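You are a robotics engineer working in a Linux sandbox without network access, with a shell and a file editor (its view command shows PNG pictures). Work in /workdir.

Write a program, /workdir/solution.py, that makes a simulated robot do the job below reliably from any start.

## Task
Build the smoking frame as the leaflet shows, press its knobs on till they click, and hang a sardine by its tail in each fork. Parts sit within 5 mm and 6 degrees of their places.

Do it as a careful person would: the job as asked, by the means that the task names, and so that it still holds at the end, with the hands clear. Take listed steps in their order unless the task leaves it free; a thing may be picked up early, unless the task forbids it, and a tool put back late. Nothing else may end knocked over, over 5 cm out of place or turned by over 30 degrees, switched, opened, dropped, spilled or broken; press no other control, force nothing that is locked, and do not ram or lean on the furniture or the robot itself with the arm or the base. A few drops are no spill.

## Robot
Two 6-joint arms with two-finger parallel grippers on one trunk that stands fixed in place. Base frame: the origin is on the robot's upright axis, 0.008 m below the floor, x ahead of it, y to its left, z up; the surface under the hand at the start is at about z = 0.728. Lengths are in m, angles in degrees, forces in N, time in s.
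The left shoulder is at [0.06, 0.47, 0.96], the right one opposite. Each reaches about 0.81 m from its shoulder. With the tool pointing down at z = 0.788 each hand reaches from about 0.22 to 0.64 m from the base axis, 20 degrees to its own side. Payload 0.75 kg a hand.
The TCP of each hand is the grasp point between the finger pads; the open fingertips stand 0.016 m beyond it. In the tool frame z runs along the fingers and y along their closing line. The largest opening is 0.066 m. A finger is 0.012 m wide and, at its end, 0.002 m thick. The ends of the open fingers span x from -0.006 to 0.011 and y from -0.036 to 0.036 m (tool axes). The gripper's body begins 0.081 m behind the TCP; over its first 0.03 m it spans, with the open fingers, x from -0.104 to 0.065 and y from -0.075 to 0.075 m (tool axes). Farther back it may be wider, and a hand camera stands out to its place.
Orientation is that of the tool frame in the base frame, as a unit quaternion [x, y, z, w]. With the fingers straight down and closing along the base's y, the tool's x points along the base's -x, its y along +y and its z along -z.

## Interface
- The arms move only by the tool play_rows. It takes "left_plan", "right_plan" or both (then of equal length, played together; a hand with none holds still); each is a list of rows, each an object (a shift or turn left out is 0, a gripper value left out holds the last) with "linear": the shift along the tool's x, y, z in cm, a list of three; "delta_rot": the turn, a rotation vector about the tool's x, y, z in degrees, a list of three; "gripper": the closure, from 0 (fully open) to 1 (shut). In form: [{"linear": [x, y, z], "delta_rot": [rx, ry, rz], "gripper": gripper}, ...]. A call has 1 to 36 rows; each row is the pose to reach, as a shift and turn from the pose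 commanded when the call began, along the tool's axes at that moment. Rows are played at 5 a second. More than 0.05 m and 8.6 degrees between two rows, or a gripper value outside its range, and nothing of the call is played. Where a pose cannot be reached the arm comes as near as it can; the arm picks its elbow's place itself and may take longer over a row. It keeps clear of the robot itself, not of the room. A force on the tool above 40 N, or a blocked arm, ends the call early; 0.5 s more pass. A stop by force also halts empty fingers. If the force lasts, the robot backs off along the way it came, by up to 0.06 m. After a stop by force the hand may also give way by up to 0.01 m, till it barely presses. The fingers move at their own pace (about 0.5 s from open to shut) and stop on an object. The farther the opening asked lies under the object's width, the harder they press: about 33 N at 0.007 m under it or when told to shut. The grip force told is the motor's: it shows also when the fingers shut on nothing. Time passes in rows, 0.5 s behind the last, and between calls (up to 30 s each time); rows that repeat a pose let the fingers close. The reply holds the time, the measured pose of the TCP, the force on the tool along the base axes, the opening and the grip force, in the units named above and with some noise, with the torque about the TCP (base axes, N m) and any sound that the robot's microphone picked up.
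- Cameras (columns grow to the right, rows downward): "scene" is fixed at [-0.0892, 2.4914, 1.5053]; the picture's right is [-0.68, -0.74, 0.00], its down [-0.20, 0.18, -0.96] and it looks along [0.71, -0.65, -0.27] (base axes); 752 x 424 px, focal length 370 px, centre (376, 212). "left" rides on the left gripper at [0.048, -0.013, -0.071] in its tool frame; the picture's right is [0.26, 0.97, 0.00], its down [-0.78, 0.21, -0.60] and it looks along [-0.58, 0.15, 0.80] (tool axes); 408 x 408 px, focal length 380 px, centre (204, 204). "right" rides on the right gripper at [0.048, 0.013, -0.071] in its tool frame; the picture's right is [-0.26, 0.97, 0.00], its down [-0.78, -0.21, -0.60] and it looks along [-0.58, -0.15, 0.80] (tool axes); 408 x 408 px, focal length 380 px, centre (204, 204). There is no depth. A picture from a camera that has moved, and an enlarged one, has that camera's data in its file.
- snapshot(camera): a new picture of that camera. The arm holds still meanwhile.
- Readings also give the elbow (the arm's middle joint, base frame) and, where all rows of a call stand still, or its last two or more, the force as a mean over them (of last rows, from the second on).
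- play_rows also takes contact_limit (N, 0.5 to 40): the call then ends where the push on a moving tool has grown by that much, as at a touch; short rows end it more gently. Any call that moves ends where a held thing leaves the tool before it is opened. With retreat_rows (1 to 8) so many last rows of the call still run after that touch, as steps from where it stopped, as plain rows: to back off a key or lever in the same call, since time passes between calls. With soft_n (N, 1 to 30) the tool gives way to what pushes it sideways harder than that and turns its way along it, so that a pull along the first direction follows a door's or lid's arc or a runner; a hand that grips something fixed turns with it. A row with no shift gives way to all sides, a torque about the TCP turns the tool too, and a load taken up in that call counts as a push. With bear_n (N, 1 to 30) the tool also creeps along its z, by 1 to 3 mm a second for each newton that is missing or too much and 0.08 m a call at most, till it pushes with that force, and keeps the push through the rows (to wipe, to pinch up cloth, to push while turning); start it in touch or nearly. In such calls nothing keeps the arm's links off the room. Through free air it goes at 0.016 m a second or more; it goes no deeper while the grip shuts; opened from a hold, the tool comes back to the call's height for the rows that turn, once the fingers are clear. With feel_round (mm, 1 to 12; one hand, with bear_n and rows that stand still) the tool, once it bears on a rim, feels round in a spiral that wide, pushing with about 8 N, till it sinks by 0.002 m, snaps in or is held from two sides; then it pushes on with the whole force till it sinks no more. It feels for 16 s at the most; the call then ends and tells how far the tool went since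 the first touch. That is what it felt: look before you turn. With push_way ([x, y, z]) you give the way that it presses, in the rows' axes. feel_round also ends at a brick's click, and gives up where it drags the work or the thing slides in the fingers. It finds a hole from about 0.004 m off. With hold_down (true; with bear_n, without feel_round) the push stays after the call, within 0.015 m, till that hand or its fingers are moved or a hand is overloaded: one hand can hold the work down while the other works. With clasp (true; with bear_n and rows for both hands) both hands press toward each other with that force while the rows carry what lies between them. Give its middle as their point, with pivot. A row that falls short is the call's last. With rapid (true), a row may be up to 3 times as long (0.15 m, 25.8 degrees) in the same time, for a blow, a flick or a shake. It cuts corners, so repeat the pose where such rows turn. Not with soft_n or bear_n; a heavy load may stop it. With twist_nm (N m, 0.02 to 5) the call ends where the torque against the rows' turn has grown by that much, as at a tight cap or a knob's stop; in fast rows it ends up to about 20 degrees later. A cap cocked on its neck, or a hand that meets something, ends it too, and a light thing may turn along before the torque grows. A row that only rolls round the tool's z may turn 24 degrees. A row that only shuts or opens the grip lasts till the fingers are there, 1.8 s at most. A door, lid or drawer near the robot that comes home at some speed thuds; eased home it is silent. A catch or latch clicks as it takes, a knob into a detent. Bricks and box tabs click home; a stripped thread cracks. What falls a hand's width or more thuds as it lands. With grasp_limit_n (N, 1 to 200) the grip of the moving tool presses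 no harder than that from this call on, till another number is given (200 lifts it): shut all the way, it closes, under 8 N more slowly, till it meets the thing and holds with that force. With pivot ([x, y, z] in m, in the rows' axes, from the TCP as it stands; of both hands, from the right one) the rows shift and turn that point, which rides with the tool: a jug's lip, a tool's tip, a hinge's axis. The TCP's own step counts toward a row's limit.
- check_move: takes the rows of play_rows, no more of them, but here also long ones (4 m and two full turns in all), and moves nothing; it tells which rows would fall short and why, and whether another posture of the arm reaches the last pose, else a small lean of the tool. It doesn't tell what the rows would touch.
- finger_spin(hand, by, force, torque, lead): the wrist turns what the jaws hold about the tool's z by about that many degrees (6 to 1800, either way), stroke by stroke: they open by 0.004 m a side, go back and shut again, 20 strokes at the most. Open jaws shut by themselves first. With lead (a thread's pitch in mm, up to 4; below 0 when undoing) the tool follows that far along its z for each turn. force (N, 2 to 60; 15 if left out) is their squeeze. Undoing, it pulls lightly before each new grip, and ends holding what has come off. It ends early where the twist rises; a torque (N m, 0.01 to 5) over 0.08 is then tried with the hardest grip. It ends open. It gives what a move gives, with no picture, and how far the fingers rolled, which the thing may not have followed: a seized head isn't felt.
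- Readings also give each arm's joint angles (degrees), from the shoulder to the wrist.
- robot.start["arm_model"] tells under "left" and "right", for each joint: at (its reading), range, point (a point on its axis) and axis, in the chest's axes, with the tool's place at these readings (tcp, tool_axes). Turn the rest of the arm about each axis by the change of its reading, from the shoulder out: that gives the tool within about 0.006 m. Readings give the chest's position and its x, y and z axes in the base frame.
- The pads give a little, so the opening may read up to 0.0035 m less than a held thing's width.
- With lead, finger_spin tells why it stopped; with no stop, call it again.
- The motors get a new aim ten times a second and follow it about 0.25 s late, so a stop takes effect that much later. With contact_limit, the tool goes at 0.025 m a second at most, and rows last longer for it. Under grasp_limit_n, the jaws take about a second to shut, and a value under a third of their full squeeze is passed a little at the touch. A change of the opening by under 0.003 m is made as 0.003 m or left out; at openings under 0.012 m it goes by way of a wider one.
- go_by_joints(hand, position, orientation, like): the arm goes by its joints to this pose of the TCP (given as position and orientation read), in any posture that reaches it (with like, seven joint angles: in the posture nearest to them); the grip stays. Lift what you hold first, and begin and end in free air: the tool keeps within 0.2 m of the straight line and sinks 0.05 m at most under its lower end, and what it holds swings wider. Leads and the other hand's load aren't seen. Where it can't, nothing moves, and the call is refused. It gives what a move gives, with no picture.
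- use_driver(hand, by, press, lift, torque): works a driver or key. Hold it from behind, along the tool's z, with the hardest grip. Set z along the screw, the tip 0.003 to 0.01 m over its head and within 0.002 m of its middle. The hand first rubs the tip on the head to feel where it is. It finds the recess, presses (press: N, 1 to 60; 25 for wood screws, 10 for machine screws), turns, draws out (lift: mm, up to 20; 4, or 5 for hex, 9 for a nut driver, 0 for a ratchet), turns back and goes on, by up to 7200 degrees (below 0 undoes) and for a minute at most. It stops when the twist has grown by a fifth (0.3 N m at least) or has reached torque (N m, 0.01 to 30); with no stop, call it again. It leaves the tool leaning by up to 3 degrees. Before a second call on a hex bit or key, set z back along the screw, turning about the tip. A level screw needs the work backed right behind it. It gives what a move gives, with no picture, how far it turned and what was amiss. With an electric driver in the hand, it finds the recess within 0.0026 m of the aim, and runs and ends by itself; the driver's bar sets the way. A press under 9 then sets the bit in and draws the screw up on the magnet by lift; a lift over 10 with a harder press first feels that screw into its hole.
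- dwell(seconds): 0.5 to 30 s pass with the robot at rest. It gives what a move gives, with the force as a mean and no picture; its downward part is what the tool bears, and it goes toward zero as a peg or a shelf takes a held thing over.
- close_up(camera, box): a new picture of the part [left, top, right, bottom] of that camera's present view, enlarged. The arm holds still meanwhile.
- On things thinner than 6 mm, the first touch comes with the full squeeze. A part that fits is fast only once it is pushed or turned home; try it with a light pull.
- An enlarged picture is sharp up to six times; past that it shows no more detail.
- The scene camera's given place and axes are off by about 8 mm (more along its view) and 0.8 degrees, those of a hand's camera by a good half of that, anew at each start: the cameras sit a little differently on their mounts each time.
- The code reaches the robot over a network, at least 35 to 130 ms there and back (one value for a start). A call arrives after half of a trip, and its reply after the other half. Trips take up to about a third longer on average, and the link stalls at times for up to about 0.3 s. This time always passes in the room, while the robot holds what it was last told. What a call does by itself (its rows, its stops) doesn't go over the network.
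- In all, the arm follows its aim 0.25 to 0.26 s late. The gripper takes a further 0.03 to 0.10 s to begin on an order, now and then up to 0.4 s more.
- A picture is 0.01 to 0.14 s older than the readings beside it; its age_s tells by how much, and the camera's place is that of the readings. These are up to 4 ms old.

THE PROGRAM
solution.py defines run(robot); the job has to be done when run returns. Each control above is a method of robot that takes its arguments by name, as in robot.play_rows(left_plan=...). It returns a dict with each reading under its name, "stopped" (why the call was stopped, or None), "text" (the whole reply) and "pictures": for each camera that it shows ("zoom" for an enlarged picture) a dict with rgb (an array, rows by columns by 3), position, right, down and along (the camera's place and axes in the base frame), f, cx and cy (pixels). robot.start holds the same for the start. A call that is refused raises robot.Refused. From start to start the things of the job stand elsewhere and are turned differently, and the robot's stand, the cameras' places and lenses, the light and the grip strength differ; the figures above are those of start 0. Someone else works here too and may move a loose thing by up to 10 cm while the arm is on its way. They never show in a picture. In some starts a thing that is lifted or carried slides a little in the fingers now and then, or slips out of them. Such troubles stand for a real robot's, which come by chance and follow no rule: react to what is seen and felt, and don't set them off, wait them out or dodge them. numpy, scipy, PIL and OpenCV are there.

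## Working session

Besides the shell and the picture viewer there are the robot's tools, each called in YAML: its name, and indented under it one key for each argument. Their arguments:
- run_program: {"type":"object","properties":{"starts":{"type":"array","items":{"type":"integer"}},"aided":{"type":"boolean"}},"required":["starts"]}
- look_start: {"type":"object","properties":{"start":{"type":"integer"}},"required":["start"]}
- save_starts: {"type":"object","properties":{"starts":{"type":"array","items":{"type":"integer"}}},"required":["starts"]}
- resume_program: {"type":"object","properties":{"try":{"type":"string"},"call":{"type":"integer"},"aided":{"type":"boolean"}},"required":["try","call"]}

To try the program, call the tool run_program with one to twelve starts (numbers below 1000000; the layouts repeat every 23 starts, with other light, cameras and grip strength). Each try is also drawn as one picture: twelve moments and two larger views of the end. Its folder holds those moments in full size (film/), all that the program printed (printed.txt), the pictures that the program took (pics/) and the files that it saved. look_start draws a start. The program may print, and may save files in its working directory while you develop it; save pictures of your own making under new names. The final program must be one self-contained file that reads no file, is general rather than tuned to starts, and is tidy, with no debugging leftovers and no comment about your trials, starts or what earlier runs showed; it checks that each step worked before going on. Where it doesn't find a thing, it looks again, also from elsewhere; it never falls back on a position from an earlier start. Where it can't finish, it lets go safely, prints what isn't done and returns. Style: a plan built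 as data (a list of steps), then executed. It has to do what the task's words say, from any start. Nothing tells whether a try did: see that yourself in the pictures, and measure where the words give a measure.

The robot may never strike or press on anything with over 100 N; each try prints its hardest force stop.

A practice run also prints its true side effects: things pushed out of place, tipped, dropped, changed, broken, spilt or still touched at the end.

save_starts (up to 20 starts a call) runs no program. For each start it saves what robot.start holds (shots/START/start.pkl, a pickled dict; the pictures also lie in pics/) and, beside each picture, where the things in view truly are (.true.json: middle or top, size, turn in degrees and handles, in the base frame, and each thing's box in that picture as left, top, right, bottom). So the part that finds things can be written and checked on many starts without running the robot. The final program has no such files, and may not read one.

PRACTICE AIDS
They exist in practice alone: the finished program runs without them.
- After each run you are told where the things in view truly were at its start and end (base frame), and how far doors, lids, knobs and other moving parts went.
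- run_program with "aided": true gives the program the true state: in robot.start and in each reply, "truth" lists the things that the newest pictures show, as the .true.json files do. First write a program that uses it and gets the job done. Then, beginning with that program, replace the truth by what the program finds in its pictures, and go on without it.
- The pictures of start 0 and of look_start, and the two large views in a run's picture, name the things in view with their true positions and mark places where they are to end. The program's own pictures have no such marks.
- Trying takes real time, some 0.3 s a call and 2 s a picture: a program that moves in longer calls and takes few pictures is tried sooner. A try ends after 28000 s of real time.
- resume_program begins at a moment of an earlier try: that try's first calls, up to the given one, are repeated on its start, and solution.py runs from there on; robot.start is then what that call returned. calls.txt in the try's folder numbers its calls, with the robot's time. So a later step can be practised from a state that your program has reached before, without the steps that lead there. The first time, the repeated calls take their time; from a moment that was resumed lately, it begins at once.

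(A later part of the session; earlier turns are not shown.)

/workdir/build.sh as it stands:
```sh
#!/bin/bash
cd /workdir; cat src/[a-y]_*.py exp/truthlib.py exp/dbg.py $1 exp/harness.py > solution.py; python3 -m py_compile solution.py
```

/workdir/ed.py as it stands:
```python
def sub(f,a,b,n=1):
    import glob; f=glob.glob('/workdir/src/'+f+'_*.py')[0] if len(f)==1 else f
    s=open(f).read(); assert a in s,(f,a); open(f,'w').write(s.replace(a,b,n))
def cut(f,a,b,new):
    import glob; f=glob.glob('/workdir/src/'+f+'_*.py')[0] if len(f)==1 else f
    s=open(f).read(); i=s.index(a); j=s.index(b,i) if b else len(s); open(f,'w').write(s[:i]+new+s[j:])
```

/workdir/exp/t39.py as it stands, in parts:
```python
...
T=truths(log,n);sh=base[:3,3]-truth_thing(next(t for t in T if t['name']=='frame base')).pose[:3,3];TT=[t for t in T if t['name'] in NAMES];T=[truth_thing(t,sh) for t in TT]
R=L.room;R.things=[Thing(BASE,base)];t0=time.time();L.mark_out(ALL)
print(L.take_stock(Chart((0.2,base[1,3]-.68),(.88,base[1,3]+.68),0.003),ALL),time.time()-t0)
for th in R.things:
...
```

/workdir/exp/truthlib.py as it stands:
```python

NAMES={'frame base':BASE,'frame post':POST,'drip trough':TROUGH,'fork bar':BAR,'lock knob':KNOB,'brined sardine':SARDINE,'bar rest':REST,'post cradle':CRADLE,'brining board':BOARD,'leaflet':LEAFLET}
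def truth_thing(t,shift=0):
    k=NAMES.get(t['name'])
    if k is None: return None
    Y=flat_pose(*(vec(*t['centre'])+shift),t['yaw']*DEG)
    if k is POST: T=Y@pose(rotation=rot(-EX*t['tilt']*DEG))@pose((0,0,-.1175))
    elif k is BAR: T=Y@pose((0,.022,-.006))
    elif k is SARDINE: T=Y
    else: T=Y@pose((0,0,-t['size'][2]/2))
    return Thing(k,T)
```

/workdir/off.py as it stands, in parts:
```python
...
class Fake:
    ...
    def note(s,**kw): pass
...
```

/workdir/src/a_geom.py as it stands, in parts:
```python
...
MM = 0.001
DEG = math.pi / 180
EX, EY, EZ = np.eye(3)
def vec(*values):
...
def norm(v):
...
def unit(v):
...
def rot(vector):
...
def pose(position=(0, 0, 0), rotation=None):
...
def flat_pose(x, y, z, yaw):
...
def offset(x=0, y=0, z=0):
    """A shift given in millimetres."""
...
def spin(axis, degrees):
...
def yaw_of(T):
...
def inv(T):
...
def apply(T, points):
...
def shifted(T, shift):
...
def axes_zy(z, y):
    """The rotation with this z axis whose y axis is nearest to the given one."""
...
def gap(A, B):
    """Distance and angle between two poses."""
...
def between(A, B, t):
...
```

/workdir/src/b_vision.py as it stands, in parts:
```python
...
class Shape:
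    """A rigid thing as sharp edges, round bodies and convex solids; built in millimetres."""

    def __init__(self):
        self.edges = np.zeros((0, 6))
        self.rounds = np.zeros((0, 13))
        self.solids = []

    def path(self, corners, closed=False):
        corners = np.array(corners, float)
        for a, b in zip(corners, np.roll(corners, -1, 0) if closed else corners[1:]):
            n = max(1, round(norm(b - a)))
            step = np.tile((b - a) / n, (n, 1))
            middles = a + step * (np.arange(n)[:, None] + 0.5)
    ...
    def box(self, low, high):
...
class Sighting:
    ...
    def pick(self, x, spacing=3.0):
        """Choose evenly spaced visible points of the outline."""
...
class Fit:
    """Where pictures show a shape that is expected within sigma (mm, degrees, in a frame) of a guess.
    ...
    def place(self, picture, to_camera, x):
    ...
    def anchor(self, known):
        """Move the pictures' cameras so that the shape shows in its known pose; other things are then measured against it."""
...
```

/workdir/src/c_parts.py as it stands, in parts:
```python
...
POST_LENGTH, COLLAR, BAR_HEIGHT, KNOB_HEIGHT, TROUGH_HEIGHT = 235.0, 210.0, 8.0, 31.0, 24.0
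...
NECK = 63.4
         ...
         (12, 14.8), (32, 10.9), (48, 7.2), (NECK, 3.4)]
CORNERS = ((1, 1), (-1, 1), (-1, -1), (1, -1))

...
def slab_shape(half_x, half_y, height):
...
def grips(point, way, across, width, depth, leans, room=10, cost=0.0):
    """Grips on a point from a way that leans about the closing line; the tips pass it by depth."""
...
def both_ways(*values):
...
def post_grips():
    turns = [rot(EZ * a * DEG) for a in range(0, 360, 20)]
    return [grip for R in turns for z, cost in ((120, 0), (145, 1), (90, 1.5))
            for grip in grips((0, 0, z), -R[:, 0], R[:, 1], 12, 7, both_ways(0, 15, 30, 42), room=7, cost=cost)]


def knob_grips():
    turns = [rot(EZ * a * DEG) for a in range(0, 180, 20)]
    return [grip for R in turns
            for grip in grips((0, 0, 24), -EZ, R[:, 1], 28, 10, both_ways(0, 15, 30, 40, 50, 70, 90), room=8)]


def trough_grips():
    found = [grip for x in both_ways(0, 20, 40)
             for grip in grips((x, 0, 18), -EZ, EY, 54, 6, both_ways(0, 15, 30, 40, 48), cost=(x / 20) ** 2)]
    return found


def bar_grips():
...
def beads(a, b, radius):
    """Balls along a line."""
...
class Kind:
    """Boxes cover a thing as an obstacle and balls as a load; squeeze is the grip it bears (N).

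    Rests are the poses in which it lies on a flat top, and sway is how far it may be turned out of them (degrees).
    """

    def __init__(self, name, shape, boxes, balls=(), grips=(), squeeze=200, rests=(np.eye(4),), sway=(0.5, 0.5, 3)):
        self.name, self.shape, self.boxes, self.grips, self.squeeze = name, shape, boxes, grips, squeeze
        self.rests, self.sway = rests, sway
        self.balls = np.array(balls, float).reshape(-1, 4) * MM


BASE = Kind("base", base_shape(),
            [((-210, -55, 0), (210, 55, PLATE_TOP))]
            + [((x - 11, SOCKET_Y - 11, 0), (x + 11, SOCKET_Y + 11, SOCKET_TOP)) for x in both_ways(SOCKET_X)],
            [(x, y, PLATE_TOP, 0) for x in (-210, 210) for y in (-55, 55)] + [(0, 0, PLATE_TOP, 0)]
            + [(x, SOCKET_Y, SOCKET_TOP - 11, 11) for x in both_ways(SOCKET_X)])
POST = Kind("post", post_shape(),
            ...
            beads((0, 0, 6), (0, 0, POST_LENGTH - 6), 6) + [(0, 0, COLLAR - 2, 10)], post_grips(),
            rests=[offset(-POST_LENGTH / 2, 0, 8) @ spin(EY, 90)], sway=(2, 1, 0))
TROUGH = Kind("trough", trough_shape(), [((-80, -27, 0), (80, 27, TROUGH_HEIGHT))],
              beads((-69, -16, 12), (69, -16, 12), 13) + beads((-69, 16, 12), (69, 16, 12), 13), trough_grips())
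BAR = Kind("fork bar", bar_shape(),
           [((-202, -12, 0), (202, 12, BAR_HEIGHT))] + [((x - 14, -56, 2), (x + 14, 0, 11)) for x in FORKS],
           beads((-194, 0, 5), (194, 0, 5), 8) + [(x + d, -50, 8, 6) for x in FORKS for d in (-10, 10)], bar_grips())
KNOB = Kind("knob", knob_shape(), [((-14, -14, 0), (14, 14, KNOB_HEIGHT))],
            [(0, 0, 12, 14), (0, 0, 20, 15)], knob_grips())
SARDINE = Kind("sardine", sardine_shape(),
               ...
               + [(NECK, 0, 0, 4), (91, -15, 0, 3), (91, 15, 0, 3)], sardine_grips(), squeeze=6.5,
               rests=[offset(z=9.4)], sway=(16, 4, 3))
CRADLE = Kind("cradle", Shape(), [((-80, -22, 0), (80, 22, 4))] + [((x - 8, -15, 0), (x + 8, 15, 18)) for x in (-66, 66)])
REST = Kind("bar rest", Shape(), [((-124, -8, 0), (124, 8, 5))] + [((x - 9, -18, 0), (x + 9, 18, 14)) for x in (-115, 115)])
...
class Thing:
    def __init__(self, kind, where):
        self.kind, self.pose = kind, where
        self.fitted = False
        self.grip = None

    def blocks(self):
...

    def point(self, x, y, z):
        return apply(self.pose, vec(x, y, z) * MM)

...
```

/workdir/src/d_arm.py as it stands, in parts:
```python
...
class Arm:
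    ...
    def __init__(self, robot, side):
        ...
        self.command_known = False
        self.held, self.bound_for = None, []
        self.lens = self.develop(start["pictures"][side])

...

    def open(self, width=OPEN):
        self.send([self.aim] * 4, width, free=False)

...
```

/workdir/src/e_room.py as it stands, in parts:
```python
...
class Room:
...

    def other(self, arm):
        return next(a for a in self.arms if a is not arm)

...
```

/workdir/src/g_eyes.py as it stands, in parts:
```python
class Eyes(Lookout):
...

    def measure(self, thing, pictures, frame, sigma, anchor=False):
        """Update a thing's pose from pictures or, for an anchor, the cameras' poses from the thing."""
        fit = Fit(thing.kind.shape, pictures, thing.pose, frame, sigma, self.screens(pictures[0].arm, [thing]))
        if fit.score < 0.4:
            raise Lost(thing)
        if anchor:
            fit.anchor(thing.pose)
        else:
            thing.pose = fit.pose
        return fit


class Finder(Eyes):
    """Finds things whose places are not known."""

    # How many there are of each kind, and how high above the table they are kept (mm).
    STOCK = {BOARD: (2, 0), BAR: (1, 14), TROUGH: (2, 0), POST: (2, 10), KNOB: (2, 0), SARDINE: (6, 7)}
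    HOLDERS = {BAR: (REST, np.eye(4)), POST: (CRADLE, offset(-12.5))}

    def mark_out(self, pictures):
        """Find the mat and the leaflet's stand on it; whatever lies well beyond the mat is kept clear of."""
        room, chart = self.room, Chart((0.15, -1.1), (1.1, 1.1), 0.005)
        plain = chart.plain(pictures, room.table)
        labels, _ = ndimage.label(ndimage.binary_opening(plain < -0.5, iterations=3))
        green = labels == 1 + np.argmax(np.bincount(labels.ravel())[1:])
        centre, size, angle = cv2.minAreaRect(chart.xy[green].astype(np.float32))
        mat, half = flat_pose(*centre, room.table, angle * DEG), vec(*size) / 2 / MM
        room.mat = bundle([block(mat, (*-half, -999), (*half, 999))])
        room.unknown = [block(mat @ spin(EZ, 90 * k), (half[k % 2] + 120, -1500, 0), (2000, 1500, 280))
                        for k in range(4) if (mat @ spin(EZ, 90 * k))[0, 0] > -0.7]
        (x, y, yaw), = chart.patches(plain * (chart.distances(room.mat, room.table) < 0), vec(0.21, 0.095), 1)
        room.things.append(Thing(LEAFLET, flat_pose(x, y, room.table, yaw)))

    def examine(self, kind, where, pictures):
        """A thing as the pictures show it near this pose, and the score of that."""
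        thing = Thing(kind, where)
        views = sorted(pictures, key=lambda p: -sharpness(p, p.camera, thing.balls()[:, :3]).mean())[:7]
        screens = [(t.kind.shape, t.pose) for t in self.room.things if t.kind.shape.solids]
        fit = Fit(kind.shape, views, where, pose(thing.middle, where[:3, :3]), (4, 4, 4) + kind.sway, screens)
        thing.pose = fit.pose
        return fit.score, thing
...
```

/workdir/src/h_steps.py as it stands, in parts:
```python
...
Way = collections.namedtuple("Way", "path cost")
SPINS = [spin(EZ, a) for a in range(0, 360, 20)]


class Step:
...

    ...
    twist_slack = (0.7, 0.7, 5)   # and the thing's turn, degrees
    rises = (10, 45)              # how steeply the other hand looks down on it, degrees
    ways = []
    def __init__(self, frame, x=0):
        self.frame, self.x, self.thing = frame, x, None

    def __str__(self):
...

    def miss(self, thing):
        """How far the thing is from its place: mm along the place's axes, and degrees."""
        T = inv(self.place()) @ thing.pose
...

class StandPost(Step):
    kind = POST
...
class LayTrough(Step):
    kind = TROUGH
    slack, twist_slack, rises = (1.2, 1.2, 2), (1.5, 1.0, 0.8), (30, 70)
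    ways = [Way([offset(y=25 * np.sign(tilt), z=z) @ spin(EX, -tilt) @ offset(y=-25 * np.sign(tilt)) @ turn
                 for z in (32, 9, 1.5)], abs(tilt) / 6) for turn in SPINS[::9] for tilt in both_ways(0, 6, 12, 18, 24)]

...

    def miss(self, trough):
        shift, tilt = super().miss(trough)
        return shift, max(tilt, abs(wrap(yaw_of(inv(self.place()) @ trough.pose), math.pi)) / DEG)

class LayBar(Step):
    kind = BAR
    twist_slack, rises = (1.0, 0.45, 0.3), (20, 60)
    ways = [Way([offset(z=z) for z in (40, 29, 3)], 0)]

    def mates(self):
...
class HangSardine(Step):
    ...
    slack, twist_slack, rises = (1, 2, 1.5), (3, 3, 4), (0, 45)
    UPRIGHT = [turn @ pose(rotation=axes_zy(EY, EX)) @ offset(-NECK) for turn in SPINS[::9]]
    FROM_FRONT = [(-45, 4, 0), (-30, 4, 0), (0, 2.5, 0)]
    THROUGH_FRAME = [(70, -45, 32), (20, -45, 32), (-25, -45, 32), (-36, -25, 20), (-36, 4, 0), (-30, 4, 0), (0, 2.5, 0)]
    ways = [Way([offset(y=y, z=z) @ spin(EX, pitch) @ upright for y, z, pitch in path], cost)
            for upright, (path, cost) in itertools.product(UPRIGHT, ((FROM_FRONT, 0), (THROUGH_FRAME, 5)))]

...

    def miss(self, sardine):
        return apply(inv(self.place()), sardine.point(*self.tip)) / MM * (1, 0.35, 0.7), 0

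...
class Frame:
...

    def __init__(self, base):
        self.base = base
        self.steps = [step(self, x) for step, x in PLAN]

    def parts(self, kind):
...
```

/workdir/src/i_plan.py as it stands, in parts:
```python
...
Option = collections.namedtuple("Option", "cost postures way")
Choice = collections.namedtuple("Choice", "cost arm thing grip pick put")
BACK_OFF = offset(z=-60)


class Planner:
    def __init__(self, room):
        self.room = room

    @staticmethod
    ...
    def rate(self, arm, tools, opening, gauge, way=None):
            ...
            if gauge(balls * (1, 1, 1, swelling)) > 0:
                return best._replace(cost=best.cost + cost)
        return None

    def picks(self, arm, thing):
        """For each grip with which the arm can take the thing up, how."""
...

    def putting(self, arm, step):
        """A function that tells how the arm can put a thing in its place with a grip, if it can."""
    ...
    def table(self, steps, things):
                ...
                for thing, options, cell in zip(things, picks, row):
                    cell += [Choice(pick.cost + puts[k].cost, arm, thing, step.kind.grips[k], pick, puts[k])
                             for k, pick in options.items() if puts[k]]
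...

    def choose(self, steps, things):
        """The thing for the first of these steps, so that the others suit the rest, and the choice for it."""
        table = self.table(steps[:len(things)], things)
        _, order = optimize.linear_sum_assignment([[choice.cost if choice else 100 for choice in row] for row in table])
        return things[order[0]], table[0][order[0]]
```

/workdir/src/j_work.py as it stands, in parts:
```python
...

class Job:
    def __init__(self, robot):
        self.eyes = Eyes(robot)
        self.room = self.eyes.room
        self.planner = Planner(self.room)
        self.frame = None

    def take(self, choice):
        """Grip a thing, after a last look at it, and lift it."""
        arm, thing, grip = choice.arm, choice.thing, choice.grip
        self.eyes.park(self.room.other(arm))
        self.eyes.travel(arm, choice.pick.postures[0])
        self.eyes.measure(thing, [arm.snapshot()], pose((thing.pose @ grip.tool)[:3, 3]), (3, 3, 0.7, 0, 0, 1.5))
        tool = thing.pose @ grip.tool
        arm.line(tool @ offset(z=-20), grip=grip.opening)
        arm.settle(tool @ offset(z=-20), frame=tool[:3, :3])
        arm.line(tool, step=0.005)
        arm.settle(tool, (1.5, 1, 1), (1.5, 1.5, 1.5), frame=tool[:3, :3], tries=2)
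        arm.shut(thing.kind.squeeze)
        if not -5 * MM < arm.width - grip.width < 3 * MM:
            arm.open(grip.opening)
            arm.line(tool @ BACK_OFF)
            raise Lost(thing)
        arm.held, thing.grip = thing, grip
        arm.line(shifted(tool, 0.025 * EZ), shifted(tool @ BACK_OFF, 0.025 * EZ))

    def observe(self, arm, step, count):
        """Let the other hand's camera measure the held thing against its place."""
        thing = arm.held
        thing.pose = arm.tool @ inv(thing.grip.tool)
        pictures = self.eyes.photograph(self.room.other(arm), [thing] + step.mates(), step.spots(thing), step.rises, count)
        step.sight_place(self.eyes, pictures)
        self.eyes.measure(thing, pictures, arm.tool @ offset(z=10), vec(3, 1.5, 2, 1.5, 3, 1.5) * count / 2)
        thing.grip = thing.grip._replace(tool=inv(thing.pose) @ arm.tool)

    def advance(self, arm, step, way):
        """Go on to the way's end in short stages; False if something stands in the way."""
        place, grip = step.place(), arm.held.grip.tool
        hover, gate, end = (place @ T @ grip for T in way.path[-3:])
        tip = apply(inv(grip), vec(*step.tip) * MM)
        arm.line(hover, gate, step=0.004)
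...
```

```bash
cd /workdir && python3 - <<'EOF'
from ed import *
cut('g','''    def measure(self, thing''',None,'''    def measure(self, thing, pictures, frame, sigma, anchor=False):
        """Update a thing's pose from pictures or, for an anchor, the cameras' poses from the thing."""
        screens = self.screens(pictures[0].arm, [thing])
        fit = Fit(thing.kind.shape, pictures, thing.pose, frame, sigma, screens)
        if fit.score < 0.6:
            wide = Fit(thing.kind.shape, pictures, thing.pose, frame, 5 * vec(*sigma), screens)
            fit = wide if wide.score > fit.score + 0.1 else fit
        fit.shift = norm(apply(fit.pose @ inv(thing.pose), frame[:3, 3]) - frame[:3, 3])
        if fit.score < 0.42 or anchor and fit.shift > 7 * MM:
            raise Lost(thing)
        if anchor:
            fit.anchor(thing.pose)
        else:
            thing.pose = fit.pose
        return fit


class Finder(Eyes):
    """Finds things whose places are not known."""

    # How many there are of each kind, and how high above the table they are kept (mm).
    STOCK = {BOARD: (2, 0), CRADLE: (2, 0), BAR: (1, 14), TROUGH: (2, 0), KNOB: (2, 0), SARDINE: (6, 5), POST: (2, 10)}

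    def mark_out(self, pictures):
        """Find the mat and the leaflet's stand on it; whatever lies well beyond the mat is kept clear of."""
        room, chart = self.room, Chart((0.15, -1.1), (1.1, 1.1), 0.005)
        plain = chart.plain(pictures, room.table)
        labels, _ = ndimage.label(ndimage.binary_opening(plain < -0.5, iterations=3))
        green = labels == 1 + np.argmax(np.bincount(labels.ravel())[1:])
        centre, size, angle = cv2.minAreaRect(chart.xy[green].astype(np.float32))
        mat, half = flat_pose(*centre, room.table, angle * DEG), vec(*size) / 2 / MM
        room.mat = bundle([block(mat, (*-half, -999), (*half, 999))])
        room.unknown = [block(mat @ spin(EZ, 90 * k), (half[k % 2] + 120, -1500, 0), (2000, 1500, 280))
                        for k in range(4) if (mat @ spin(EZ, 90 * k))[0, 0] > -0.7]
        (x, y, yaw), = chart.patches(plain * (chart.distances(room.mat, room.table) < 0), vec(0.21, 0.095), 1)
        room.things.append(Thing(LEAFLET, flat_pose(x, y, room.table, yaw)))

    def examine(self, kind, where, pictures):
        """A thing as the pictures show it near this pose, and the score of that."""
        thing, sigma = Thing(kind, where), (4, 4, 4) + kind.sway
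        if kind is SARDINE and any(board.covers(thing.point(-20, 0, 0)) for board in self.room.all(BOARD)):
            thing.pose, sigma = shifted(where, (self.room.table + 19 * MM - where[2, 3]) * EZ), (4, 4, 0.5, 1, 0.5, 3)
        views = sorted(pictures, key=lambda p: -sharpness(p, p.camera, thing.balls()[:, :3]).mean())[:5]
        screens = [(t.kind.shape, t.pose) for t in self.room.things if t.kind.shape.solids]
        fit = Fit(kind.shape, views, thing.pose, pose(thing.middle, where[:3, :3]), sigma, screens)
        thing.pose = fit.pose
        return fit.score, thing

    def search(self, kind, rests, chart, pictures, count, least, anywhere=False):
        """Up to so many things of a kind, not known yet, that rest so above the table and have the least score."""
        room = self.room
        rivals = [t for t in room.things if t.kind not in (BOARD, CRADLE, REST) or t.kind is kind]
        allowed = chart.distances(room.mat, room.table) < -0.012
        if not anywhere:
            allowed &= chart.distances(bundle(b for t in rivals for b in t.blocks()), room.table + 0.007) > 0.012
        guesses = [where for rest in rests for where in chart.matches(pictures, kind, shifted(rest, room.table * EZ), allowed, count + 2)]
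        rated = [self.examine(kind, where, pictures) for where in guesses]
        for cradle, turn in itertools.product(room.all(CRADLE) if kind is POST else [], (0, 180)):
            score, thing = self.examine(POST, cradle.pose @ spin(EZ, turn) @ offset(12.5, 0, 10) @ POST.rests[0], pictures)
            rated.append((1.25 * score, thing))
        found = []
        for score, thing in sorted(rated, key=lambda pair: -pair[0]):
            inside = np.mean(distances(bundle(b for t in rivals + found for b in t.blocks()), thing.balls()[:, :3]) < 0)
            if score > 0.35: print('   ', kind.name, round(score, 2), round(inside, 2), thing.middle)  # DEBUG
            if score > least and inside < 0.2 and len(found) < count:
                found.append(thing)
        return found

    def take_stock(self, chart, pictures, least):
        """Add the things that the pictures show; True if none is missing."""
        room = self.room
        for kind, (count, height) in self.STOCK.items():
            if len(room.all(kind)) < count:
                room.things += self.search(kind, [offset(z=height) @ kind.rests[0]], chart, pictures, count - len(room.all(kind)), least)
        for bar in room.all(BAR)[len(room.all(REST)):]:
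            room.things.append(Thing(REST, flat_pose(*bar.pose[:2, 3], room.table, yaw_of(bar.pose))))
        return all(len(room.all(kind)) == count for kind, (count, _) in self.STOCK.items())

    def survey(self):
        """Find everything on the table, with new looks for what is missing; returns the frame's base."""
        room = self.room
        base = Thing(BASE, self.calibrate())
        room.things.append(base)
        low, high = (0.2, base.pose[1, 3] - 0.68), (0.88, base.pose[1, 3] + 0.68)
        pictures = self.album[2:]
        for least in (0.5, 0.46, 0.42):
            pictures += self.sweep(Chart(low, high, 0.03).points(room.table).reshape(-1, 3), 18)
            if room.mat is None:
                self.mark_out(pictures)
            if self.take_stock(Chart(low, high, 0.003), pictures, least):
                break
        return base

    def relocate(self, thing):
        """Look for a thing round where it was last, farther and farther out."""
        room, kind = self.room, thing.kind
        rests = [offset(z=height) @ rest for height in sorted({0, self.STOCK.get(kind, (1, 0))[1]}) for rest in kind.rests]
        reach = np.ptp(thing.extent(0), axis=0).max() / 2
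        for radius, views, least in ((0.11, 5, 0.55), (0.25, 9, 0.5), (1.2, 20, 0.45)):
            low = np.maximum(thing.middle[:2] - radius - reach, (0.18, -0.9))
            high = np.minimum(thing.middle[:2] + radius + reach, (1.0, 1.0))
            points = Chart(low, high, 0.03).points(room.table).reshape(-1, 3)
            pictures = self.sweep(points[(distances(room.mat, points) < 0) & (cdist(points[:, :2], thing.balls()[:, :2]).min(1) < radius)], views)
            room.things.remove(thing)
            found = self.search(kind, rests, Chart(low, high, 0.003), pictures, 1, least, anywhere=radius < 1)
            room.things.append(thing)
            if found:
                thing.pose = found[0].pose
                return
        raise Lost(thing)
''')
sub('e','''    def other(self, arm):''','''    def all(self, kind):
        return [thing for thing in self.things if thing.kind is kind]

    def other(self, arm):''')
sub('c','''    def point(self, x, y, z):''','''    def covers(self, point):
        """Whether a point lies over the thing's first box."""
        low, high = vec(*self.kind.boxes[0])[:, :2] * MM
        local = apply(inv(self.pose), point)[:2]
        return np.all((low < local) & (local < high))

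    def point(self, x, y, z):''')
sub('c','''CRADLE = Kind("cradle", Shape(), [((-80, -22, 0), (80, 22, 4))] + [((x - 8, -15, 0), (x + 8, 15, 18)) for x in (-66, 66)])''','''CRADLE = Kind("cradle", slab_shape(80, 22, 4),
              [((-80, -22, 0), (80, 22, 4))] + [((x - 8, -15, 0), (x + 8, 15, 18)) for x in (-66, 66)],
              beads((-76, 0, 2), (76, 0, 2), 2))''')
sub('c','''    Rests are the poses in which it lies on a flat top, and sway is how far it may be turned out of them (degrees).
    """

    def __init__(self, name, shape, boxes, balls=(), grips=(), squeeze=200, rests=(np.eye(4),), sway=(0.5, 0.5, 3)):''','''    Rests are the poses in which it lies on a flat top, and sway is how far it may be turned out of
    them (degrees). Turns leave it as it was.
    """

    def __init__(self, name, shape, boxes, balls=(), grips=(), squeeze=200,
                 rests=(np.eye(4),), sway=(0.5, 0.5, 3), turns=(np.eye(4),)):''')
sub('c','''        self.rests, self.sway = rests, sway
''','''        self.rests, self.sway, self.turns = rests, sway, turns
''')
sub('c',''', sway=(2, 1, 0))''',''', sway=(2, 2, 0), turns=SPINS)''')
sub('c',''', sway=(16, 4, 3))''',''', sway=(16, 4, 3), turns=[np.eye(4), spin(EX, 180)])''')
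sub('c','''13), trough_grips())''','''13), trough_grips(),
              sway=(2, 1, 3), turns=SPINS[::9])''')
sub('c','''for d in (-10, 10)], bar_grips())''','''for d in (-10, 10)], bar_grips(),
           sway=(5, 1, 2))''')
sub('c','''(0, 0, 20, 15)], knob_grips())''','''(0, 0, 20, 15)], knob_grips(),
            rests=[np.eye(4), offset(-15, 0, 12) @ spin(EY, 84.6), offset(z=KNOB_HEIGHT) @ spin(EY, 180)],
            sway=(3, 1, 0), turns=SPINS)''')
sub('c','''CORNERS = ''','''SPINS = [spin(EZ, a) for a in range(0, 360, 20)]
CORNERS = ''')
sub('h','''SPINS = [spin(EZ, a) for a in range(0, 360, 20)]
''','')
sub('c','''    turns = [rot(EZ * a * DEG) for a in range(0, 360, 20)]
    return [grip for R in turns for z, cost in ((120, 0), (145, 1), (90, 1.5))
            for grip in grips((0, 0, z), -R[:, 0], R[:, 1],''','''    return [grip for T in SPINS for z, cost in ((120, 0), (145, 1), (90, 1.5))
            for grip in grips((0, 0, z), -T[:3, 0], T[:3, 1],''')
sub('c','''    turns = [rot(EZ * a * DEG) for a in range(0, 180, 20)]
    return [grip for R in turns
            for grip in grips((0, 0, 24), -EZ, R[:, 1], 28, 10, both_ways(0, 15, 30, 40, 50, 70, 90), room=8)]''','''    return [grip for T in SPINS[:9] for z, leans in ((24, (0, 15, 30, 40, 50, 70, 90)), (19, (125,)))
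            for grip in grips((0, 0, z), -EZ, T[:3, 1], 28, 10, both_ways(*leans), room=8)]''')
sub('c','''    found = [grip for x in both_ways(0, 20, 40)
             for grip in grips((x, 0, 18), -EZ, EY, 54, 6, both_ways(0, 15, 30, 40, 48), cost=(x / 20) ** 2)]
    return found''','''    return [grip for x in both_ways(0, 20, 40)
            for grip in grips((x, 0, 18), -EZ, EY, 54, 6, both_ways(0, 15, 30, 40, 48), cost=(x / 20) ** 2)]''')
# steps
cut('h','''    def miss(self, thing):
        """How far''','''class StandPost''','''    def seat(self, thing):
        """The pose that the thing has in its place, turned as nearly as it is now."""
        return min((self.place() @ self.upright @ turn for turn in self.kind.turns), key=lambda T: gap(T, thing.pose)[1])


''')
cut('h','''
    def miss(self, trough):''','''class LayBar''','''

''')
cut('h','''
    def miss(self, sardine):''','''PLAN = ''','''

''')
sub('h','''    rises = (10, 45)              # how''','''    upright = np.eye(4)           # its pose in its place
    play = (2, 2, 3, 2, 2, 0)     # how far it is likely to settle from that, mm and degrees
    allowed = (3.5, 3.5, 3.5, 4, 4, 4)   # and how far it may
    rises = (10, 45)              # how''')
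sub('h','''    slack, twist_slack, rises = (1.2, 1.2, 2), (1.5, 1.0, 0.8), (30, 70)
''','''    slack, twist_slack, rises = (1.2, 1.2, 2), (1.5, 1.0, 0.8), (30, 70)
    play, allowed = (2, 2, 2, 3, 1.5, 1.5), (4.2, 4.2, 2.6, 4, 1.8, 4)
''')
sub('h','''    twist_slack, rises = (1.0, 0.45, 0.3), (20, 60)
''','''    twist_slack, rises = (1.0, 0.45, 0.3), (20, 60)
    play, allowed = (1, 1, 3, 3, 0.8, 0.3), (3.5, 3.5, 3.5, 10, 1.2, 1.2)
''')
sub('h','''    UPRIGHT = [turn @ pose(rotation=axes_zy(EY, EX)) @ offset(-NECK) for turn in SPINS[::9]]
''','''    upright = pose(rotation=axes_zy(EY, EX)) @ offset(-NECK)
    play, allowed = (1.5, 5, 2, 3, 3, 8), (6, 22, 7, 20, 20, 45)
''')
sub('h','''@ spin(EX, pitch) @ upright for y, z, pitch in path], cost)
            for upright, (path, cost) in itertools.product(UPRIGHT, ((FROM_FRONT, 0), (THROUGH_FRAME, 5)))]''','''@ spin(EX, pitch) @ hanging for y, z, pitch in path], cost)
            for hanging, (path, cost) in itertools.product(upright @ SARDINE.turns, ((FROM_FRONT, 0), (THROUGH_FRAME, 5)))]''')
# planner
cut('i','''    def picks(self, arm, thing):''','''    def putting(''','''    def lift(self, arm, where, grip, gauge):
        """How the arm takes a thing up from this pose with a grip, or lays it down there; None if it can't."""
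        tool = where @ grip.tool
        if tool[2, 2] > -0.45 or abs(tool[2, 1]) > 0.7:
            return None
        option = self.rate(arm, [tool @ BACK_OFF, tool] + lifted(tool), grip.opening, gauge, where)
        return option and option._replace(cost=option.cost + grip.cost + 6 * tool[2, 1] ** 2)

    def picks(self, arm, thing):
        """For each grip with which the arm can take the thing up, how."""
        gauge = self.room.gauge(without=[thing])
        options = {k: self.lift(arm, thing.pose, grip, gauge) for k, grip in enumerate(thing.kind.grips)}
        return {k: option for k, option in options.items() if option}

''')
sub('i','''BACK_OFF = offset(z=-60)
''','''BACK_OFF = offset(z=-60)


def lifted(tool):
    """The tool's poses that lift a thing clear."""
    return [shifted(tool, 0.025 * EZ), shifted(tool @ BACK_OFF, 0.025 * EZ)]
''')
sub('i','''"cost arm thing grip pick put"''','''"cost arm thing grip pick"''')
sub('i','''step.kind.grips[k], pick, puts[k])''','''step.kind.grips[k], pick)''')
sub('i','''        self.room = room
''','''        self.room, self.rng = room, np.random.default_rng(2)
        self.whim = 0   # chance added to costs, so that a step that failed is tried in another way
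''')
sub('i','''best._replace(cost=best.cost + cost)''','''best._replace(cost=best.cost + cost + self.whim * self.rng.random())''')
cut('i','''    def choose(self''',None,'''    def choose(self, steps, things):
        """What to take up, and how, for the first of these steps, so that the other things suit the rest."""
        if not things:
            raise Trouble(f"no {steps[0].kind.name} is to be seen")
        table = self.table(steps[:len(things)], things)
        _, order = optimize.linear_sum_assignment([[choice.cost if choice else 100 for choice in row] for row in table])
        if table[0][order[0]]:
            return table[0][order[0]]
        for thing in [things[k] for k in order]:
            holds = [Choice(pick.cost, arm, thing, thing.kind.grips[k], pick)
                     for arm in self.room.arms for k, pick in self.picks(arm, thing).items()]
            with contextlib.suppress(Trouble):
                return self.relay(steps[0], holds)[0]
        raise Trouble(f"no hand can bring {steps[0]}")

    def landings(self, thing, gauge):
        """Poses in which the thing can be laid on the mat with room round it."""
        rng = np.random.default_rng(3)
        for _ in range(6000):
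            x, y, yaw = rng.uniform((0.25, -0.5, 0), (0.8, 0.7, 2 * math.pi))
            where = flat_pose(x, y, self.room.table, yaw) @ rng.choice(thing.kind.rests[:2])
            balls = thing.balls(where)
            if distances(self.room.mat, balls[:, :3]).max() < -0.03 and gauge(balls) > 0.015:
                yield where

    def relay(self, step, holds):
        """The best of these holds on a thing, and how to lay it down so that a hand can go on to its place."""
        if not holds:
            raise Trouble(f"no hand can take up the {step.kind.name}")
        thing, found = holds[0].thing, []
        gauge = self.room.gauge(without=[thing])
        onward = [(put.cost, arm, grip) for arm in self.room.arms
                  for grip, put in zip(step.kind.grips, map(self.putting(arm, step), step.kind.grips)) if put]
        onward.sort(key=lambda way: way[0] + way[2].cost)
        holds = sorted(holds, key=lambda hold: hold.cost)
        for where in self.landings(thing, self.room.gauge(without=[thing], floor=-1)):
            ups = ((cost, self.lift(arm, where, grip, gauge)) for cost, arm, grip in onward)
            up = next((cost + option.cost for cost, option in ups if option), None)
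            for hold in holds if up else []:
                turn = min(step.kind.turns, key=lambda T: (where @ T @ hold.grip.tool)[2, 2])
                down = self.lift(hold.arm, where @ turn, hold.grip, gauge)
                if down:
                    found.append((hold.cost + down.cost + up, hold, down))
                    break
            if len(found) >= 25:
                break
        if not found:
            raise Trouble(f"there is nowhere to hand the {step.kind.name} over")
        return min(found, key=lambda way: way[0])[1:]
''')
cut('j','''class Job:''',None,'''class Job:
    TRIES = 9

    def __init__(self, robot):
        self.eyes = Finder(robot)
        self.room = self.eyes.room
        self.planner = Planner(self.room)
        self.frame = Frame()
        self.lost = []

    def take(self, choice):
        """Grip a thing, after a last look at it, and lift it."""
        arm, thing, grip = choice.arm, choice.thing, choice.grip
        self.eyes.park(self.room.other(arm))
        self.eyes.travel(arm, choice.pick.postures[0])
        if self.eyes.measure(thing, [arm.snapshot()], pose((thing.pose @ grip.tool)[:3, 3]), (3, 3, 0.7, 0, 0, 1.5)).shift > 7 * MM:
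            raise Lost(thing)
        tool = thing.pose @ grip.tool
        arm.way_out = [tool @ BACK_OFF]
        arm.line(tool @ offset(z=-20), grip=grip.opening)
        arm.settle(tool @ offset(z=-20), frame=tool[:3, :3])
        arm.line(tool, step=0.005)
        arm.settle(tool, (1.5, 1, 1), (1.5, 1.5, 1.5), frame=tool[:3, :3], tries=2)
        arm.held, thing.grip = thing, grip
        arm.shut(thing.kind.squeeze)
        arm.check_hold()
        arm.line(*lifted(tool))
        arm.way_out = []

    def observe(self, arm, step, count):
        """Let the other hand's camera measure the held thing against its place."""
        arm.check_hold()
        thing = arm.held
        thing.pose = arm.tool @ inv(thing.grip.tool)
        pictures = self.eyes.photograph(self.room.other(arm), [thing] + step.mates(), step.spots(thing), step.rises, count)
        step.sight_place(self.eyes, pictures)
        self.eyes.measure(thing, pictures, arm.tool @ offset(z=10), vec(3, 1.5, 2, 1.5, 3, 1.5) * count / 2)
        thing.grip = thing.grip._replace(tool=inv(thing.pose) @ arm.tool)

    @staticmethod
    def feel_toward(arm, start, end):
        """Go on in short stages; False if something stands in the way."""
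        stages = math.ceil(gap(start, end)[0] / 0.011)
        for k in range(stages):
            goal = between(start, end, (k + 1) / stages)
            arm.line(goal, step=0.0025, free=False)
            lag = (goal - arm.tool)[:3, 3] @ unit((end - start)[:3, 3])
            print('   lag', round(lag / MM, 1), ((goal - arm.tool)[:3, 3] / MM).round(1), arm.force)  # DEBUG
            if lag > 5 * MM:
                return False
        return True

    def put(self, arm, step, option):
        """Bring the held thing into its place."""
        thing, way = arm.held, option.way

        def tools():
            return [step.place() @ T @ thing.grip.tool for T in way.path]

        self.eyes.travel(arm, option.postures[0])
        arm.bound_for = option.postures
        if len(way.path) > 3:
            self.observe(arm, step, 2)
            for tool in tools()[:-2]:
                arm.line(tool)
                arm.way_out.insert(0, tool)
        entry = arm.way_out[1:]
        for _ in range(4):
            self.observe(arm, step, 2)
            hover, gate, end = tools()[-3:]
            distance, angle = gap(arm.tool, hover)
            print('  hover off', round(distance / MM, 1), round(angle / DEG, 1))  # DEBUG
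            if distance < 8 * MM and angle < 5 * DEG:
                arm.way_out = [gate, hover] + entry
                arm.line(hover, gate, step=0.004)
                arm.settle(gate, step.slack, step.twist_slack, apply(inv(thing.grip.tool), vec(*step.tip) * MM), step.place()[:3, :3])
                if self.feel_toward(arm, gate, end):
                    self.observe(arm, step, 1)
                    print('  end off', vec(*gap(arm.tool, tools()[-1])) / (MM, DEG))  # DEBUG
                    if gap(arm.tool, tools()[-1])[0] < 6 * MM:
                        return
                arm.line(gate, free=False)
            arm.line(hover)
            arm.way_out = entry
        raise Trouble(f"{step} does not go in")

    def let_go(self, arm):
        thing = arm.held
        thing.pose = arm.tool @ inv(thing.grip.tool)
        arm.open(thing.grip.opening)
        arm.held, arm.bound_for, arm.way_out = None, [], [arm.tool @ BACK_OFF]
        arm.withdraw()

    def set_down(self, arm, option):
        """Lay the held thing on the mat."""
        tool = option.way @ arm.held.grip.tool
        self.eyes.travel(arm, option.postures[-1])
        arm.way_out = lifted(tool)
        arm.line(lifted(tool)[0], shifted(tool, 11 * MM * EZ))
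        self.feel_toward(arm, shifted(tool, 11 * MM * EZ), shifted(tool, MM * EZ))
        self.let_go(arm)

    def confirm(self, watcher, step, thing):
        """Look whether a thing that was let go sits in its place."""
        thing.pose = seat = step.seat(thing)
        frame = pose(thing.point(*step.tip), step.place()[:3, :3])
        pictures = self.eyes.photograph(watcher, [thing] + step.mates(), step.spots(thing), step.rises)
        step.sight_place(self.eyes, pictures)
        miss = self.eyes.measure(thing, pictures, frame, step.play).x[:6] / np.repeat((MM, DEG), 3)
        print('  sits', miss.round(1))  # DEBUG
        if np.any(np.abs(miss) > step.allowed):
            raise Trouble(f"{step} sits askew")

    def attempt(self, step):
        """Take up a thing for the step and put it in its place or, if that hand can't, hand it over."""
        if not any(arm.held for arm in self.room.arms):
            self.take(self.planner.choose([s for s in self.frame.open_steps() if s.kind is step.kind],
                                          [t for t in self.room.all(step.kind) if t not in self.frame.parts(step.kind)]))
        arm = next(arm for arm in self.room.arms if arm.held)
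        thing = arm.held
        self.eyes.park(self.room.other(arm))
        option = self.planner.putting(arm, step)(thing.grip)
        print('  put', arm.side, option and (round(option.cost, 1), (option.postures[-2] / DEG).round()), 'call', self.eyes.robot.n)  # DEBUG
        if option is None or step.tries % 4 == 0:
            self.set_down(arm, self.planner.relay(step, [Choice(0, arm, thing, thing.grip, None)])[1])
            return
        self.put(arm, step, option)
        step.finish(arm)
        self.let_go(arm)
        self.confirm(self.room.other(arm), step, thing)
        step.thing = thing

    def recover(self):
        """Draw the hands back into free air, and find again what has moved or fallen."""
        for arm in self.room.arms:
            arm.bound_for = []
            if arm.held and not arm.holds():
                self.lost.append(arm.held)
                self.let_go(arm)
            arm.withdraw()
        while self.lost:
            thing = self.lost[0]
            if thing in self.frame.whole():
                self.follow_frame()
            elif not any(arm.held is thing for arm in self.room.arms):
                self.eyes.relocate(thing)
            self.lost = [other for other in self.lost if other is not thing]

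    def follow_frame(self):
        """Find the base again; the parts on it go with it."""
        base, *parts = self.frame.whole()
        before = base.pose
        self.eyes.relocate(base)
        for part in parts:
            part.pose = base.pose @ inv(before) @ part.pose

    def build(self):
        self.frame.base = self.eyes.survey()
        while self.frame.open_steps():
            step = self.frame.open_steps()[0]
            if step.tries == self.TRIES:
                raise Trouble(f"{step} was tried {step.tries} times")
            self.planner.whim = 0.7 * max(step.tries - 1, 0)
            step.tries += 1
            print(step, 'try', step.tries, 'call', self.eyes.robot.n)  # DEBUG
            try:
                self.recover()
                self.attempt(step)
            except Trouble as trouble:
                print(f"{step}: {trouble}")
                if isinstance(trouble, Lost):
                    self.lost.append(trouble.thing)

    def clear_hands(self):
        for arm in self.room.arms:
            with contextlib.suppress(Trouble):
                self.eyes.park(arm)


def run(robot):
    job = Job(robot)
    try:
        job.build()
    except Trouble as trouble:
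        print(f"Giving up: {trouble}")
    job.clear_hands()
    for step in job.frame.open_steps():
        print(f"Not done: {step}")
''')
sub('h','''        self.frame, self.x, self.thing = frame, x, None
''','''        self.frame, self.x = frame, x
        self.thing, self.tries = None, 0
''')
sub('h','''    def __init__(self, base):
        self.base = base
        self.steps = [step(self, x) for step, x in PLAN]
''','''    def __init__(self):
        self.base = None
        self.steps = [step(self, x) for step, x in PLAN]

    def open_steps(self):
        return [step for step in self.steps if not step.thing]

    def whole(self):
        return [self.base] + [step.thing for step in self.steps if step.thing]
''')
sub('c','''        self.fitted = False
''','')
sub('d','''        self.held, self.bound_for = None, []
''','''        self.held, self.bound_for, self.way_out = None, [], []
''')
sub('d','''    def open(self, width=OPEN):''','''    def withdraw(self):
        """Go back into free air by the way that was noted for it."""
        way, self.way_out = self.way_out, []
        if way:
            self.line(*way, free=False)

    def holds(self):
        return 0.5 * self.held.grip.width < self.width < self.held.grip.width + 3 * MM

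    def check_hold(self):
        if not self.holds():
            raise Trouble(f"the {self.held.kind.name} is not in the {self.side} hand")

    def open(self, width=OPEN):''')
EOF
cat > exp/dbg.py <<'EOF'

_measure=Eyes.measure
def measure(self,thing,pictures,frame,sigma,*a,**k):
    before=thing.pose;n=self.robot.n
    rec=dict(fit=thing.kind.name,guess=before,frame=frame,sigma=sigma,pics=[p.n for p in pictures],wobble=pictures[0].wobble,cams=[p.camera for p in pictures],tools={a.side:(a.tool,a.width) for a in self.arms},things=[(t.kind.name,t.pose) for t in self.room.things if t is not thing])
    try: f=_measure(self,thing,pictures,frame,sigma,*a,**k)
    except Lost: self.robot.note(pose=None,**rec);print('    LOST',thing.kind.name,n);raise
    self.robot.note(pose=f.pose,score=f.score,places=[s.place(f.x) for s in f.sightings],**rec)
    print('    fit',n,thing.kind.name,(f.x[:6]/np.repeat((MM,DEG),3)).round(1),round(f.score,2));return f
Eyes.measure=measure
_develop=Arm.develop
def develop(self,data):
    p=_develop(self,data);p.n=getattr(self.robot,'n',0);return p
Arm.develop=develop
_settle=Arm.settle
def settle(self,*a,**k):
    n=self.robot.n;r=_settle(self,*a,**k);print('    settle',self.robot.n-n,round(r,2));return r
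Arm.settle=settle
_shut=Arm.shut
def shut(self,*a,**k):
    _shut(self,*a,**k);print('    shut',round(self.width/MM,1))
Arm.shut=shut
_calibrate=Lookout.calibrate
def calibrate(self):
    base=_calibrate(self);self.robot.note(errors={a.side:a.errors for a in self.arms},base=base);return base
Lookout.calibrate=calibrate
_sweep=Lookout.sweep
def sweep(self,*a):
    ps=_sweep(self,*a);self.robot.note(sweep=[p.n for p in ps]);print('  sweep',len(ps),self.robot.n);return ps
Lookout.sweep=sweep
_attempt=Job.attempt
def state(J):
    R=J.room;ix=lambda t:R.things.index(t) if t else None
    J.eyes.robot.note(state=[(t.kind.name,t.pose,t.grip and tuple(t.grip)) for t in R.things],mat=R.mat,unknown=R.unknown,table=R.table,steps=[ix(s.thing) for s in J.frame.steps],
        arms={a.side:dict(errors=a.errors,aim=a.aim,command=a.command,command_known=a.command_known,band_shift=a.band_shift.copy(),motors=a.motors,width=a.width,held=ix(a.held)) for a in R.arms})
def attempt(self,step):
    state(self);_attempt(self,step)
Job.attempt=attempt
_clear=Job.clear_hands
def clear_hands(self):
    _clear(self);state(self);print('END',self.eyes.robot.n,'cpu',round(time.process_time()))
Job.clear_hands=clear_hands
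EOF
sed -i 's/,ALL),time.time()-t0)/,ALL,0.5),time.time()-t0)/' exp/t39.py; echo > exp/none.py; ./build.sh exp/none.py; (python3 exp/t39.py 021_start2 > my/o1.txt & python3 exp/t39.py 021_start1 > my/o2.txt; wait); cat my/o1.txt my/o2.txt | cut -c1-100
```

```text
    board 0.94 0.0 [0.541 0.481 0.728]
    board 0.77 0.0 [ 0.553 -0.225  0.728]
    board 0.43 0.8 [0.588 0.479 0.728]
    cradle 0.74 0.0 [0.423 0.048 0.725]
    cradle 0.72 0.0 [0.42  0.224 0.731]
    cradle 0.55 0.0 [0.313 0.487 0.725]
    cradle 0.55 0.0 [ 0.318 -0.189  0.726]
    fork bar 0.79 0.0 [0.338 0.138 0.745]
    fork bar 0.62 0.85 [0.337 0.08  0.746]
    fork bar 0.48 0.7 [0.335 0.022 0.746]
    trough 0.83 0.0 [0.419 0.228 0.737]
    trough 0.83 0.0 [0.421 0.047 0.737]
    knob 0.67 0.0 [ 0.382 -0.102  0.74 ]
    knob 0.65 0.0 [0.386 0.396 0.74 ]
    sardine 0.77 0.0 [ 0.567 -0.289  0.744]
    sardine 0.71 0.0 [0.538 0.482 0.744]
    sardine 0.69 0.0 [0.607 0.48  0.744]
    sardine 0.64 0.0 [ 0.48  -0.298  0.744]
    sardine 0.61 0.0 [0.47  0.5   0.744]
    sardine 0.6 0.0 [ 0.664 -0.269  0.741]
    sardine 0.51 0.73 [ 0.667 -0.277  0.741]
    sardine 0.51 0.87 [ 0.67  -0.292  0.739]
    sardine 0.36 0.87 [ 0.669 -0.296  0.74 ]
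    post 0.44 0.0 [ 0.315 -0.206  0.744]
    post 0.43 0.0 [0.317 0.504 0.742]
False 51.238924503326416
base [-0.  0.  0.] 0.1 pitch/roll [0. 0.] true tilt 0 z 0.0 0.0
leaflet [-0.7 -4.6  0. ] 178.0 pitch/roll [0. 0.] true tilt 0 z 0.0 0.0
board [ 0.7 -0.3 -2.1] 179.7 pitch/roll [-0.2  0. ] true tilt 0 z -2.6 -0.5
board [-1.7 -0.3 -2.1] 179.2 pitch/roll [ 0.2 -0.1] true tilt 0 z -2.6 -0.5
cradle [103.7 238.5  -1.2] 2.0 pitch/roll [-0.3 -1.5] true tilt 0 z -1.7 -0.5
cradle [ 107.3 -262.6    4.4] 167.0 pitch/roll [-0.1  0.8] true tilt 0 z 3.9 -0.5
fork bar [1.2 1.2 1. ] 0.2 pitch/roll [-0.  4.] true tilt 0 z 15.4 13.5
trough [0.6 0.2 0.1] 179.9 pitch/roll [-0.1 -1. ] true tilt 0 z -0.4 -0.5
trough [-0.6  1.3  0.4] 179.7 pitch/roll [-0.1 -0.4] true tilt 0 z -0.1 -0.5
knob [-1.5  0.6 -0.9] 93.7 pitch/roll [ 0.1 -0. ] true tilt 0 z -0.9 0.0
knob [ 0.7  0.6 -0.8] 82.0 pitch/roll [-0.   0.5] true tilt 0 z -0.8 0.0
sardine [-2.4  0.3  0.4] 0.8 pitch/roll [-0.6 -0.1] true tilt 1 z 18.9 18.5
sardine [-2.2 -0.8  0.2] 1.5 pitch/roll [-0.2  0.2] true tilt 1 z 18.7 18.5
sardine [0.1 0.1 0.8] 0.5 pitch/roll [-0.4 -0.7] true tilt 1 z 19.3 18.5
sardine [-1.6 -0.4  0.3] 1.1 pitch/roll [-0.9 -0.8] true tilt 1 z 18.8 18.5
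sardine [-2.3  0.  -0.1] 1.7 pitch/roll [-0.  -0.1] true tilt 1 z 18.4 18.5
sardine [-2.5 -0.3  1.9] 1.4 pitch/roll [-1.4 32.4] true tilt 36 z 15.4 13.5
bar rest [2.6 0.8 0.5] 0.2 pitch/roll [0. 0.] true tilt 0 z 0.0 -0.5
    board 0.9 0.0 [ 0.512 -0.333  0.717]
    board 0.8 0.0 [0.562 0.447 0.717]
    board 0.45 0.8 [0.601 0.448 0.717]
    cradle 0.59 0.0 [0.332 0.439 0.717]
    cradle 0.59 0.0 [ 0.276 -0.299  0.717]
    cradle 0.54 0.0 [ 0.438 -0.358  0.721]
    cradle 0.48 0.0 [ 0.436 -0.314  0.721]
    fork bar 0.86 0.0 [0.326 0.063 0.736]
    fork bar 0.76 0.85 [0.328 0.121 0.736]
    fork bar 0.6 0.85 [0.324 0.005 0.736]
    trough 0.43 0.0 [0.594 0.472 0.718]
    trough 0.43 0.0 [ 0.484 -0.313  0.72 ]
    knob 0.71 0.0 [ 0.351 -0.186  0.73 ]
    sardine 0.77 0.0 [0.493 0.48  0.734]
    sardine 0.74 0.0 [ 0.447 -0.338  0.734]
    sardine 0.73 0.0 [ 0.512 -0.336  0.734]
    sardine 0.71 0.0 [0.562 0.449 0.734]
    sardine 0.6 0.0 [0.619 0.518 0.734]
    sardine 0.58 0.0 [ 0.659 -0.338  0.728]
    sardine 0.51 0.73 [ 0.656 -0.338  0.734]
    sardine 0.4 0.0 [0.705 0.342 0.73 ]
    sardine 0.39 0.73 [ 0.442 -0.338  0.734]
    post 0.64 0.0 [0.336 0.455 0.732]
    post 0.58 0.0 [ 0.277 -0.317  0.731]
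    post 0.51 1.0 [0.336 0.455 0.732]
    post 0.47 1.0 [ 0.277 -0.317  0.731]
False 51.130764961242676
base [-0.   0.1  0. ] 0.3 pitch/roll [0. 0.] true tilt 0 z 0.0 0.0
leaflet [-294.6 -172.9    0. ] 178.0 pitch/roll [0. 0.] true tilt 0 z 0.0 -0.0
board [-0.5  0.2 -2.2] 0.2 pitch/roll [ 0.1 -0.1] true tilt 0 z -2.7 -0.5
board [-0.1  0.8 -2.3] 0.3 pitch/roll [-0.  -0.2] true tilt 0 z -2.8 -0.5
cradle [-0.3 -0.2  0.2] 179.8 pitch/roll [-0.2  0.2] true tilt 0 z -0.3 -0.5
cradle [ 0.2 -0.2  0.8] 179.8 pitch/roll [-0.1  0.2] true tilt 0 z 0.3 -0.5
fork bar [-0.4  0.6  1.5] 0.4 pitch/roll [0.1 1.9] true tilt 0 z 15.5 13.5
knob [-0.5 -0.1 -0.6] 117.7 pitch/roll [0.  0.5] true tilt 0 z -0.6 0.0
sardine [0.2 0.  0.3] 1.0 pitch/roll [-0.9 -0.7] true tilt 1 z 18.8 18.5
sardine [ 0.5 -0.8  0.4] 1.4 pitch/roll [-1.3 -1.1] true tilt 1 z 18.9 18.5
sardine [-0.1 -0.4  0.5] 0.7 pitch/roll [-0.6 -0.6] true tilt 1 z 19.0 18.5
sardine [-1.   0.6  0.5] 1.0 pitch/roll [-0.6 -0.4] true tilt 1 z 19.0 18.5
sardine [-0.8  1.7  0.6] 0.5 pitch/roll [-0.4 -0.5] true tilt 1 z 19.1 18.5
sardine [ 0.3  0.4 -0.3] 5.8 pitch/roll [-5.8 -1.2] true tilt 7 z 13.2 13.5
post [-1.7 -0.1  0.1] 0.2 pitch/roll [-89.7   0.2] true tilt 90 z 17.3 17.5
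post [-1.  -0.2 -1.5] 0.9 pitch/roll [-89.3  -0.2] true tilt 90 z 17.5 17.5
bar rest [ 1.7 -0.3  0.5] 0.4 pitch/roll [0. 0.] true tilt 0 z 0.0 -0.5
```

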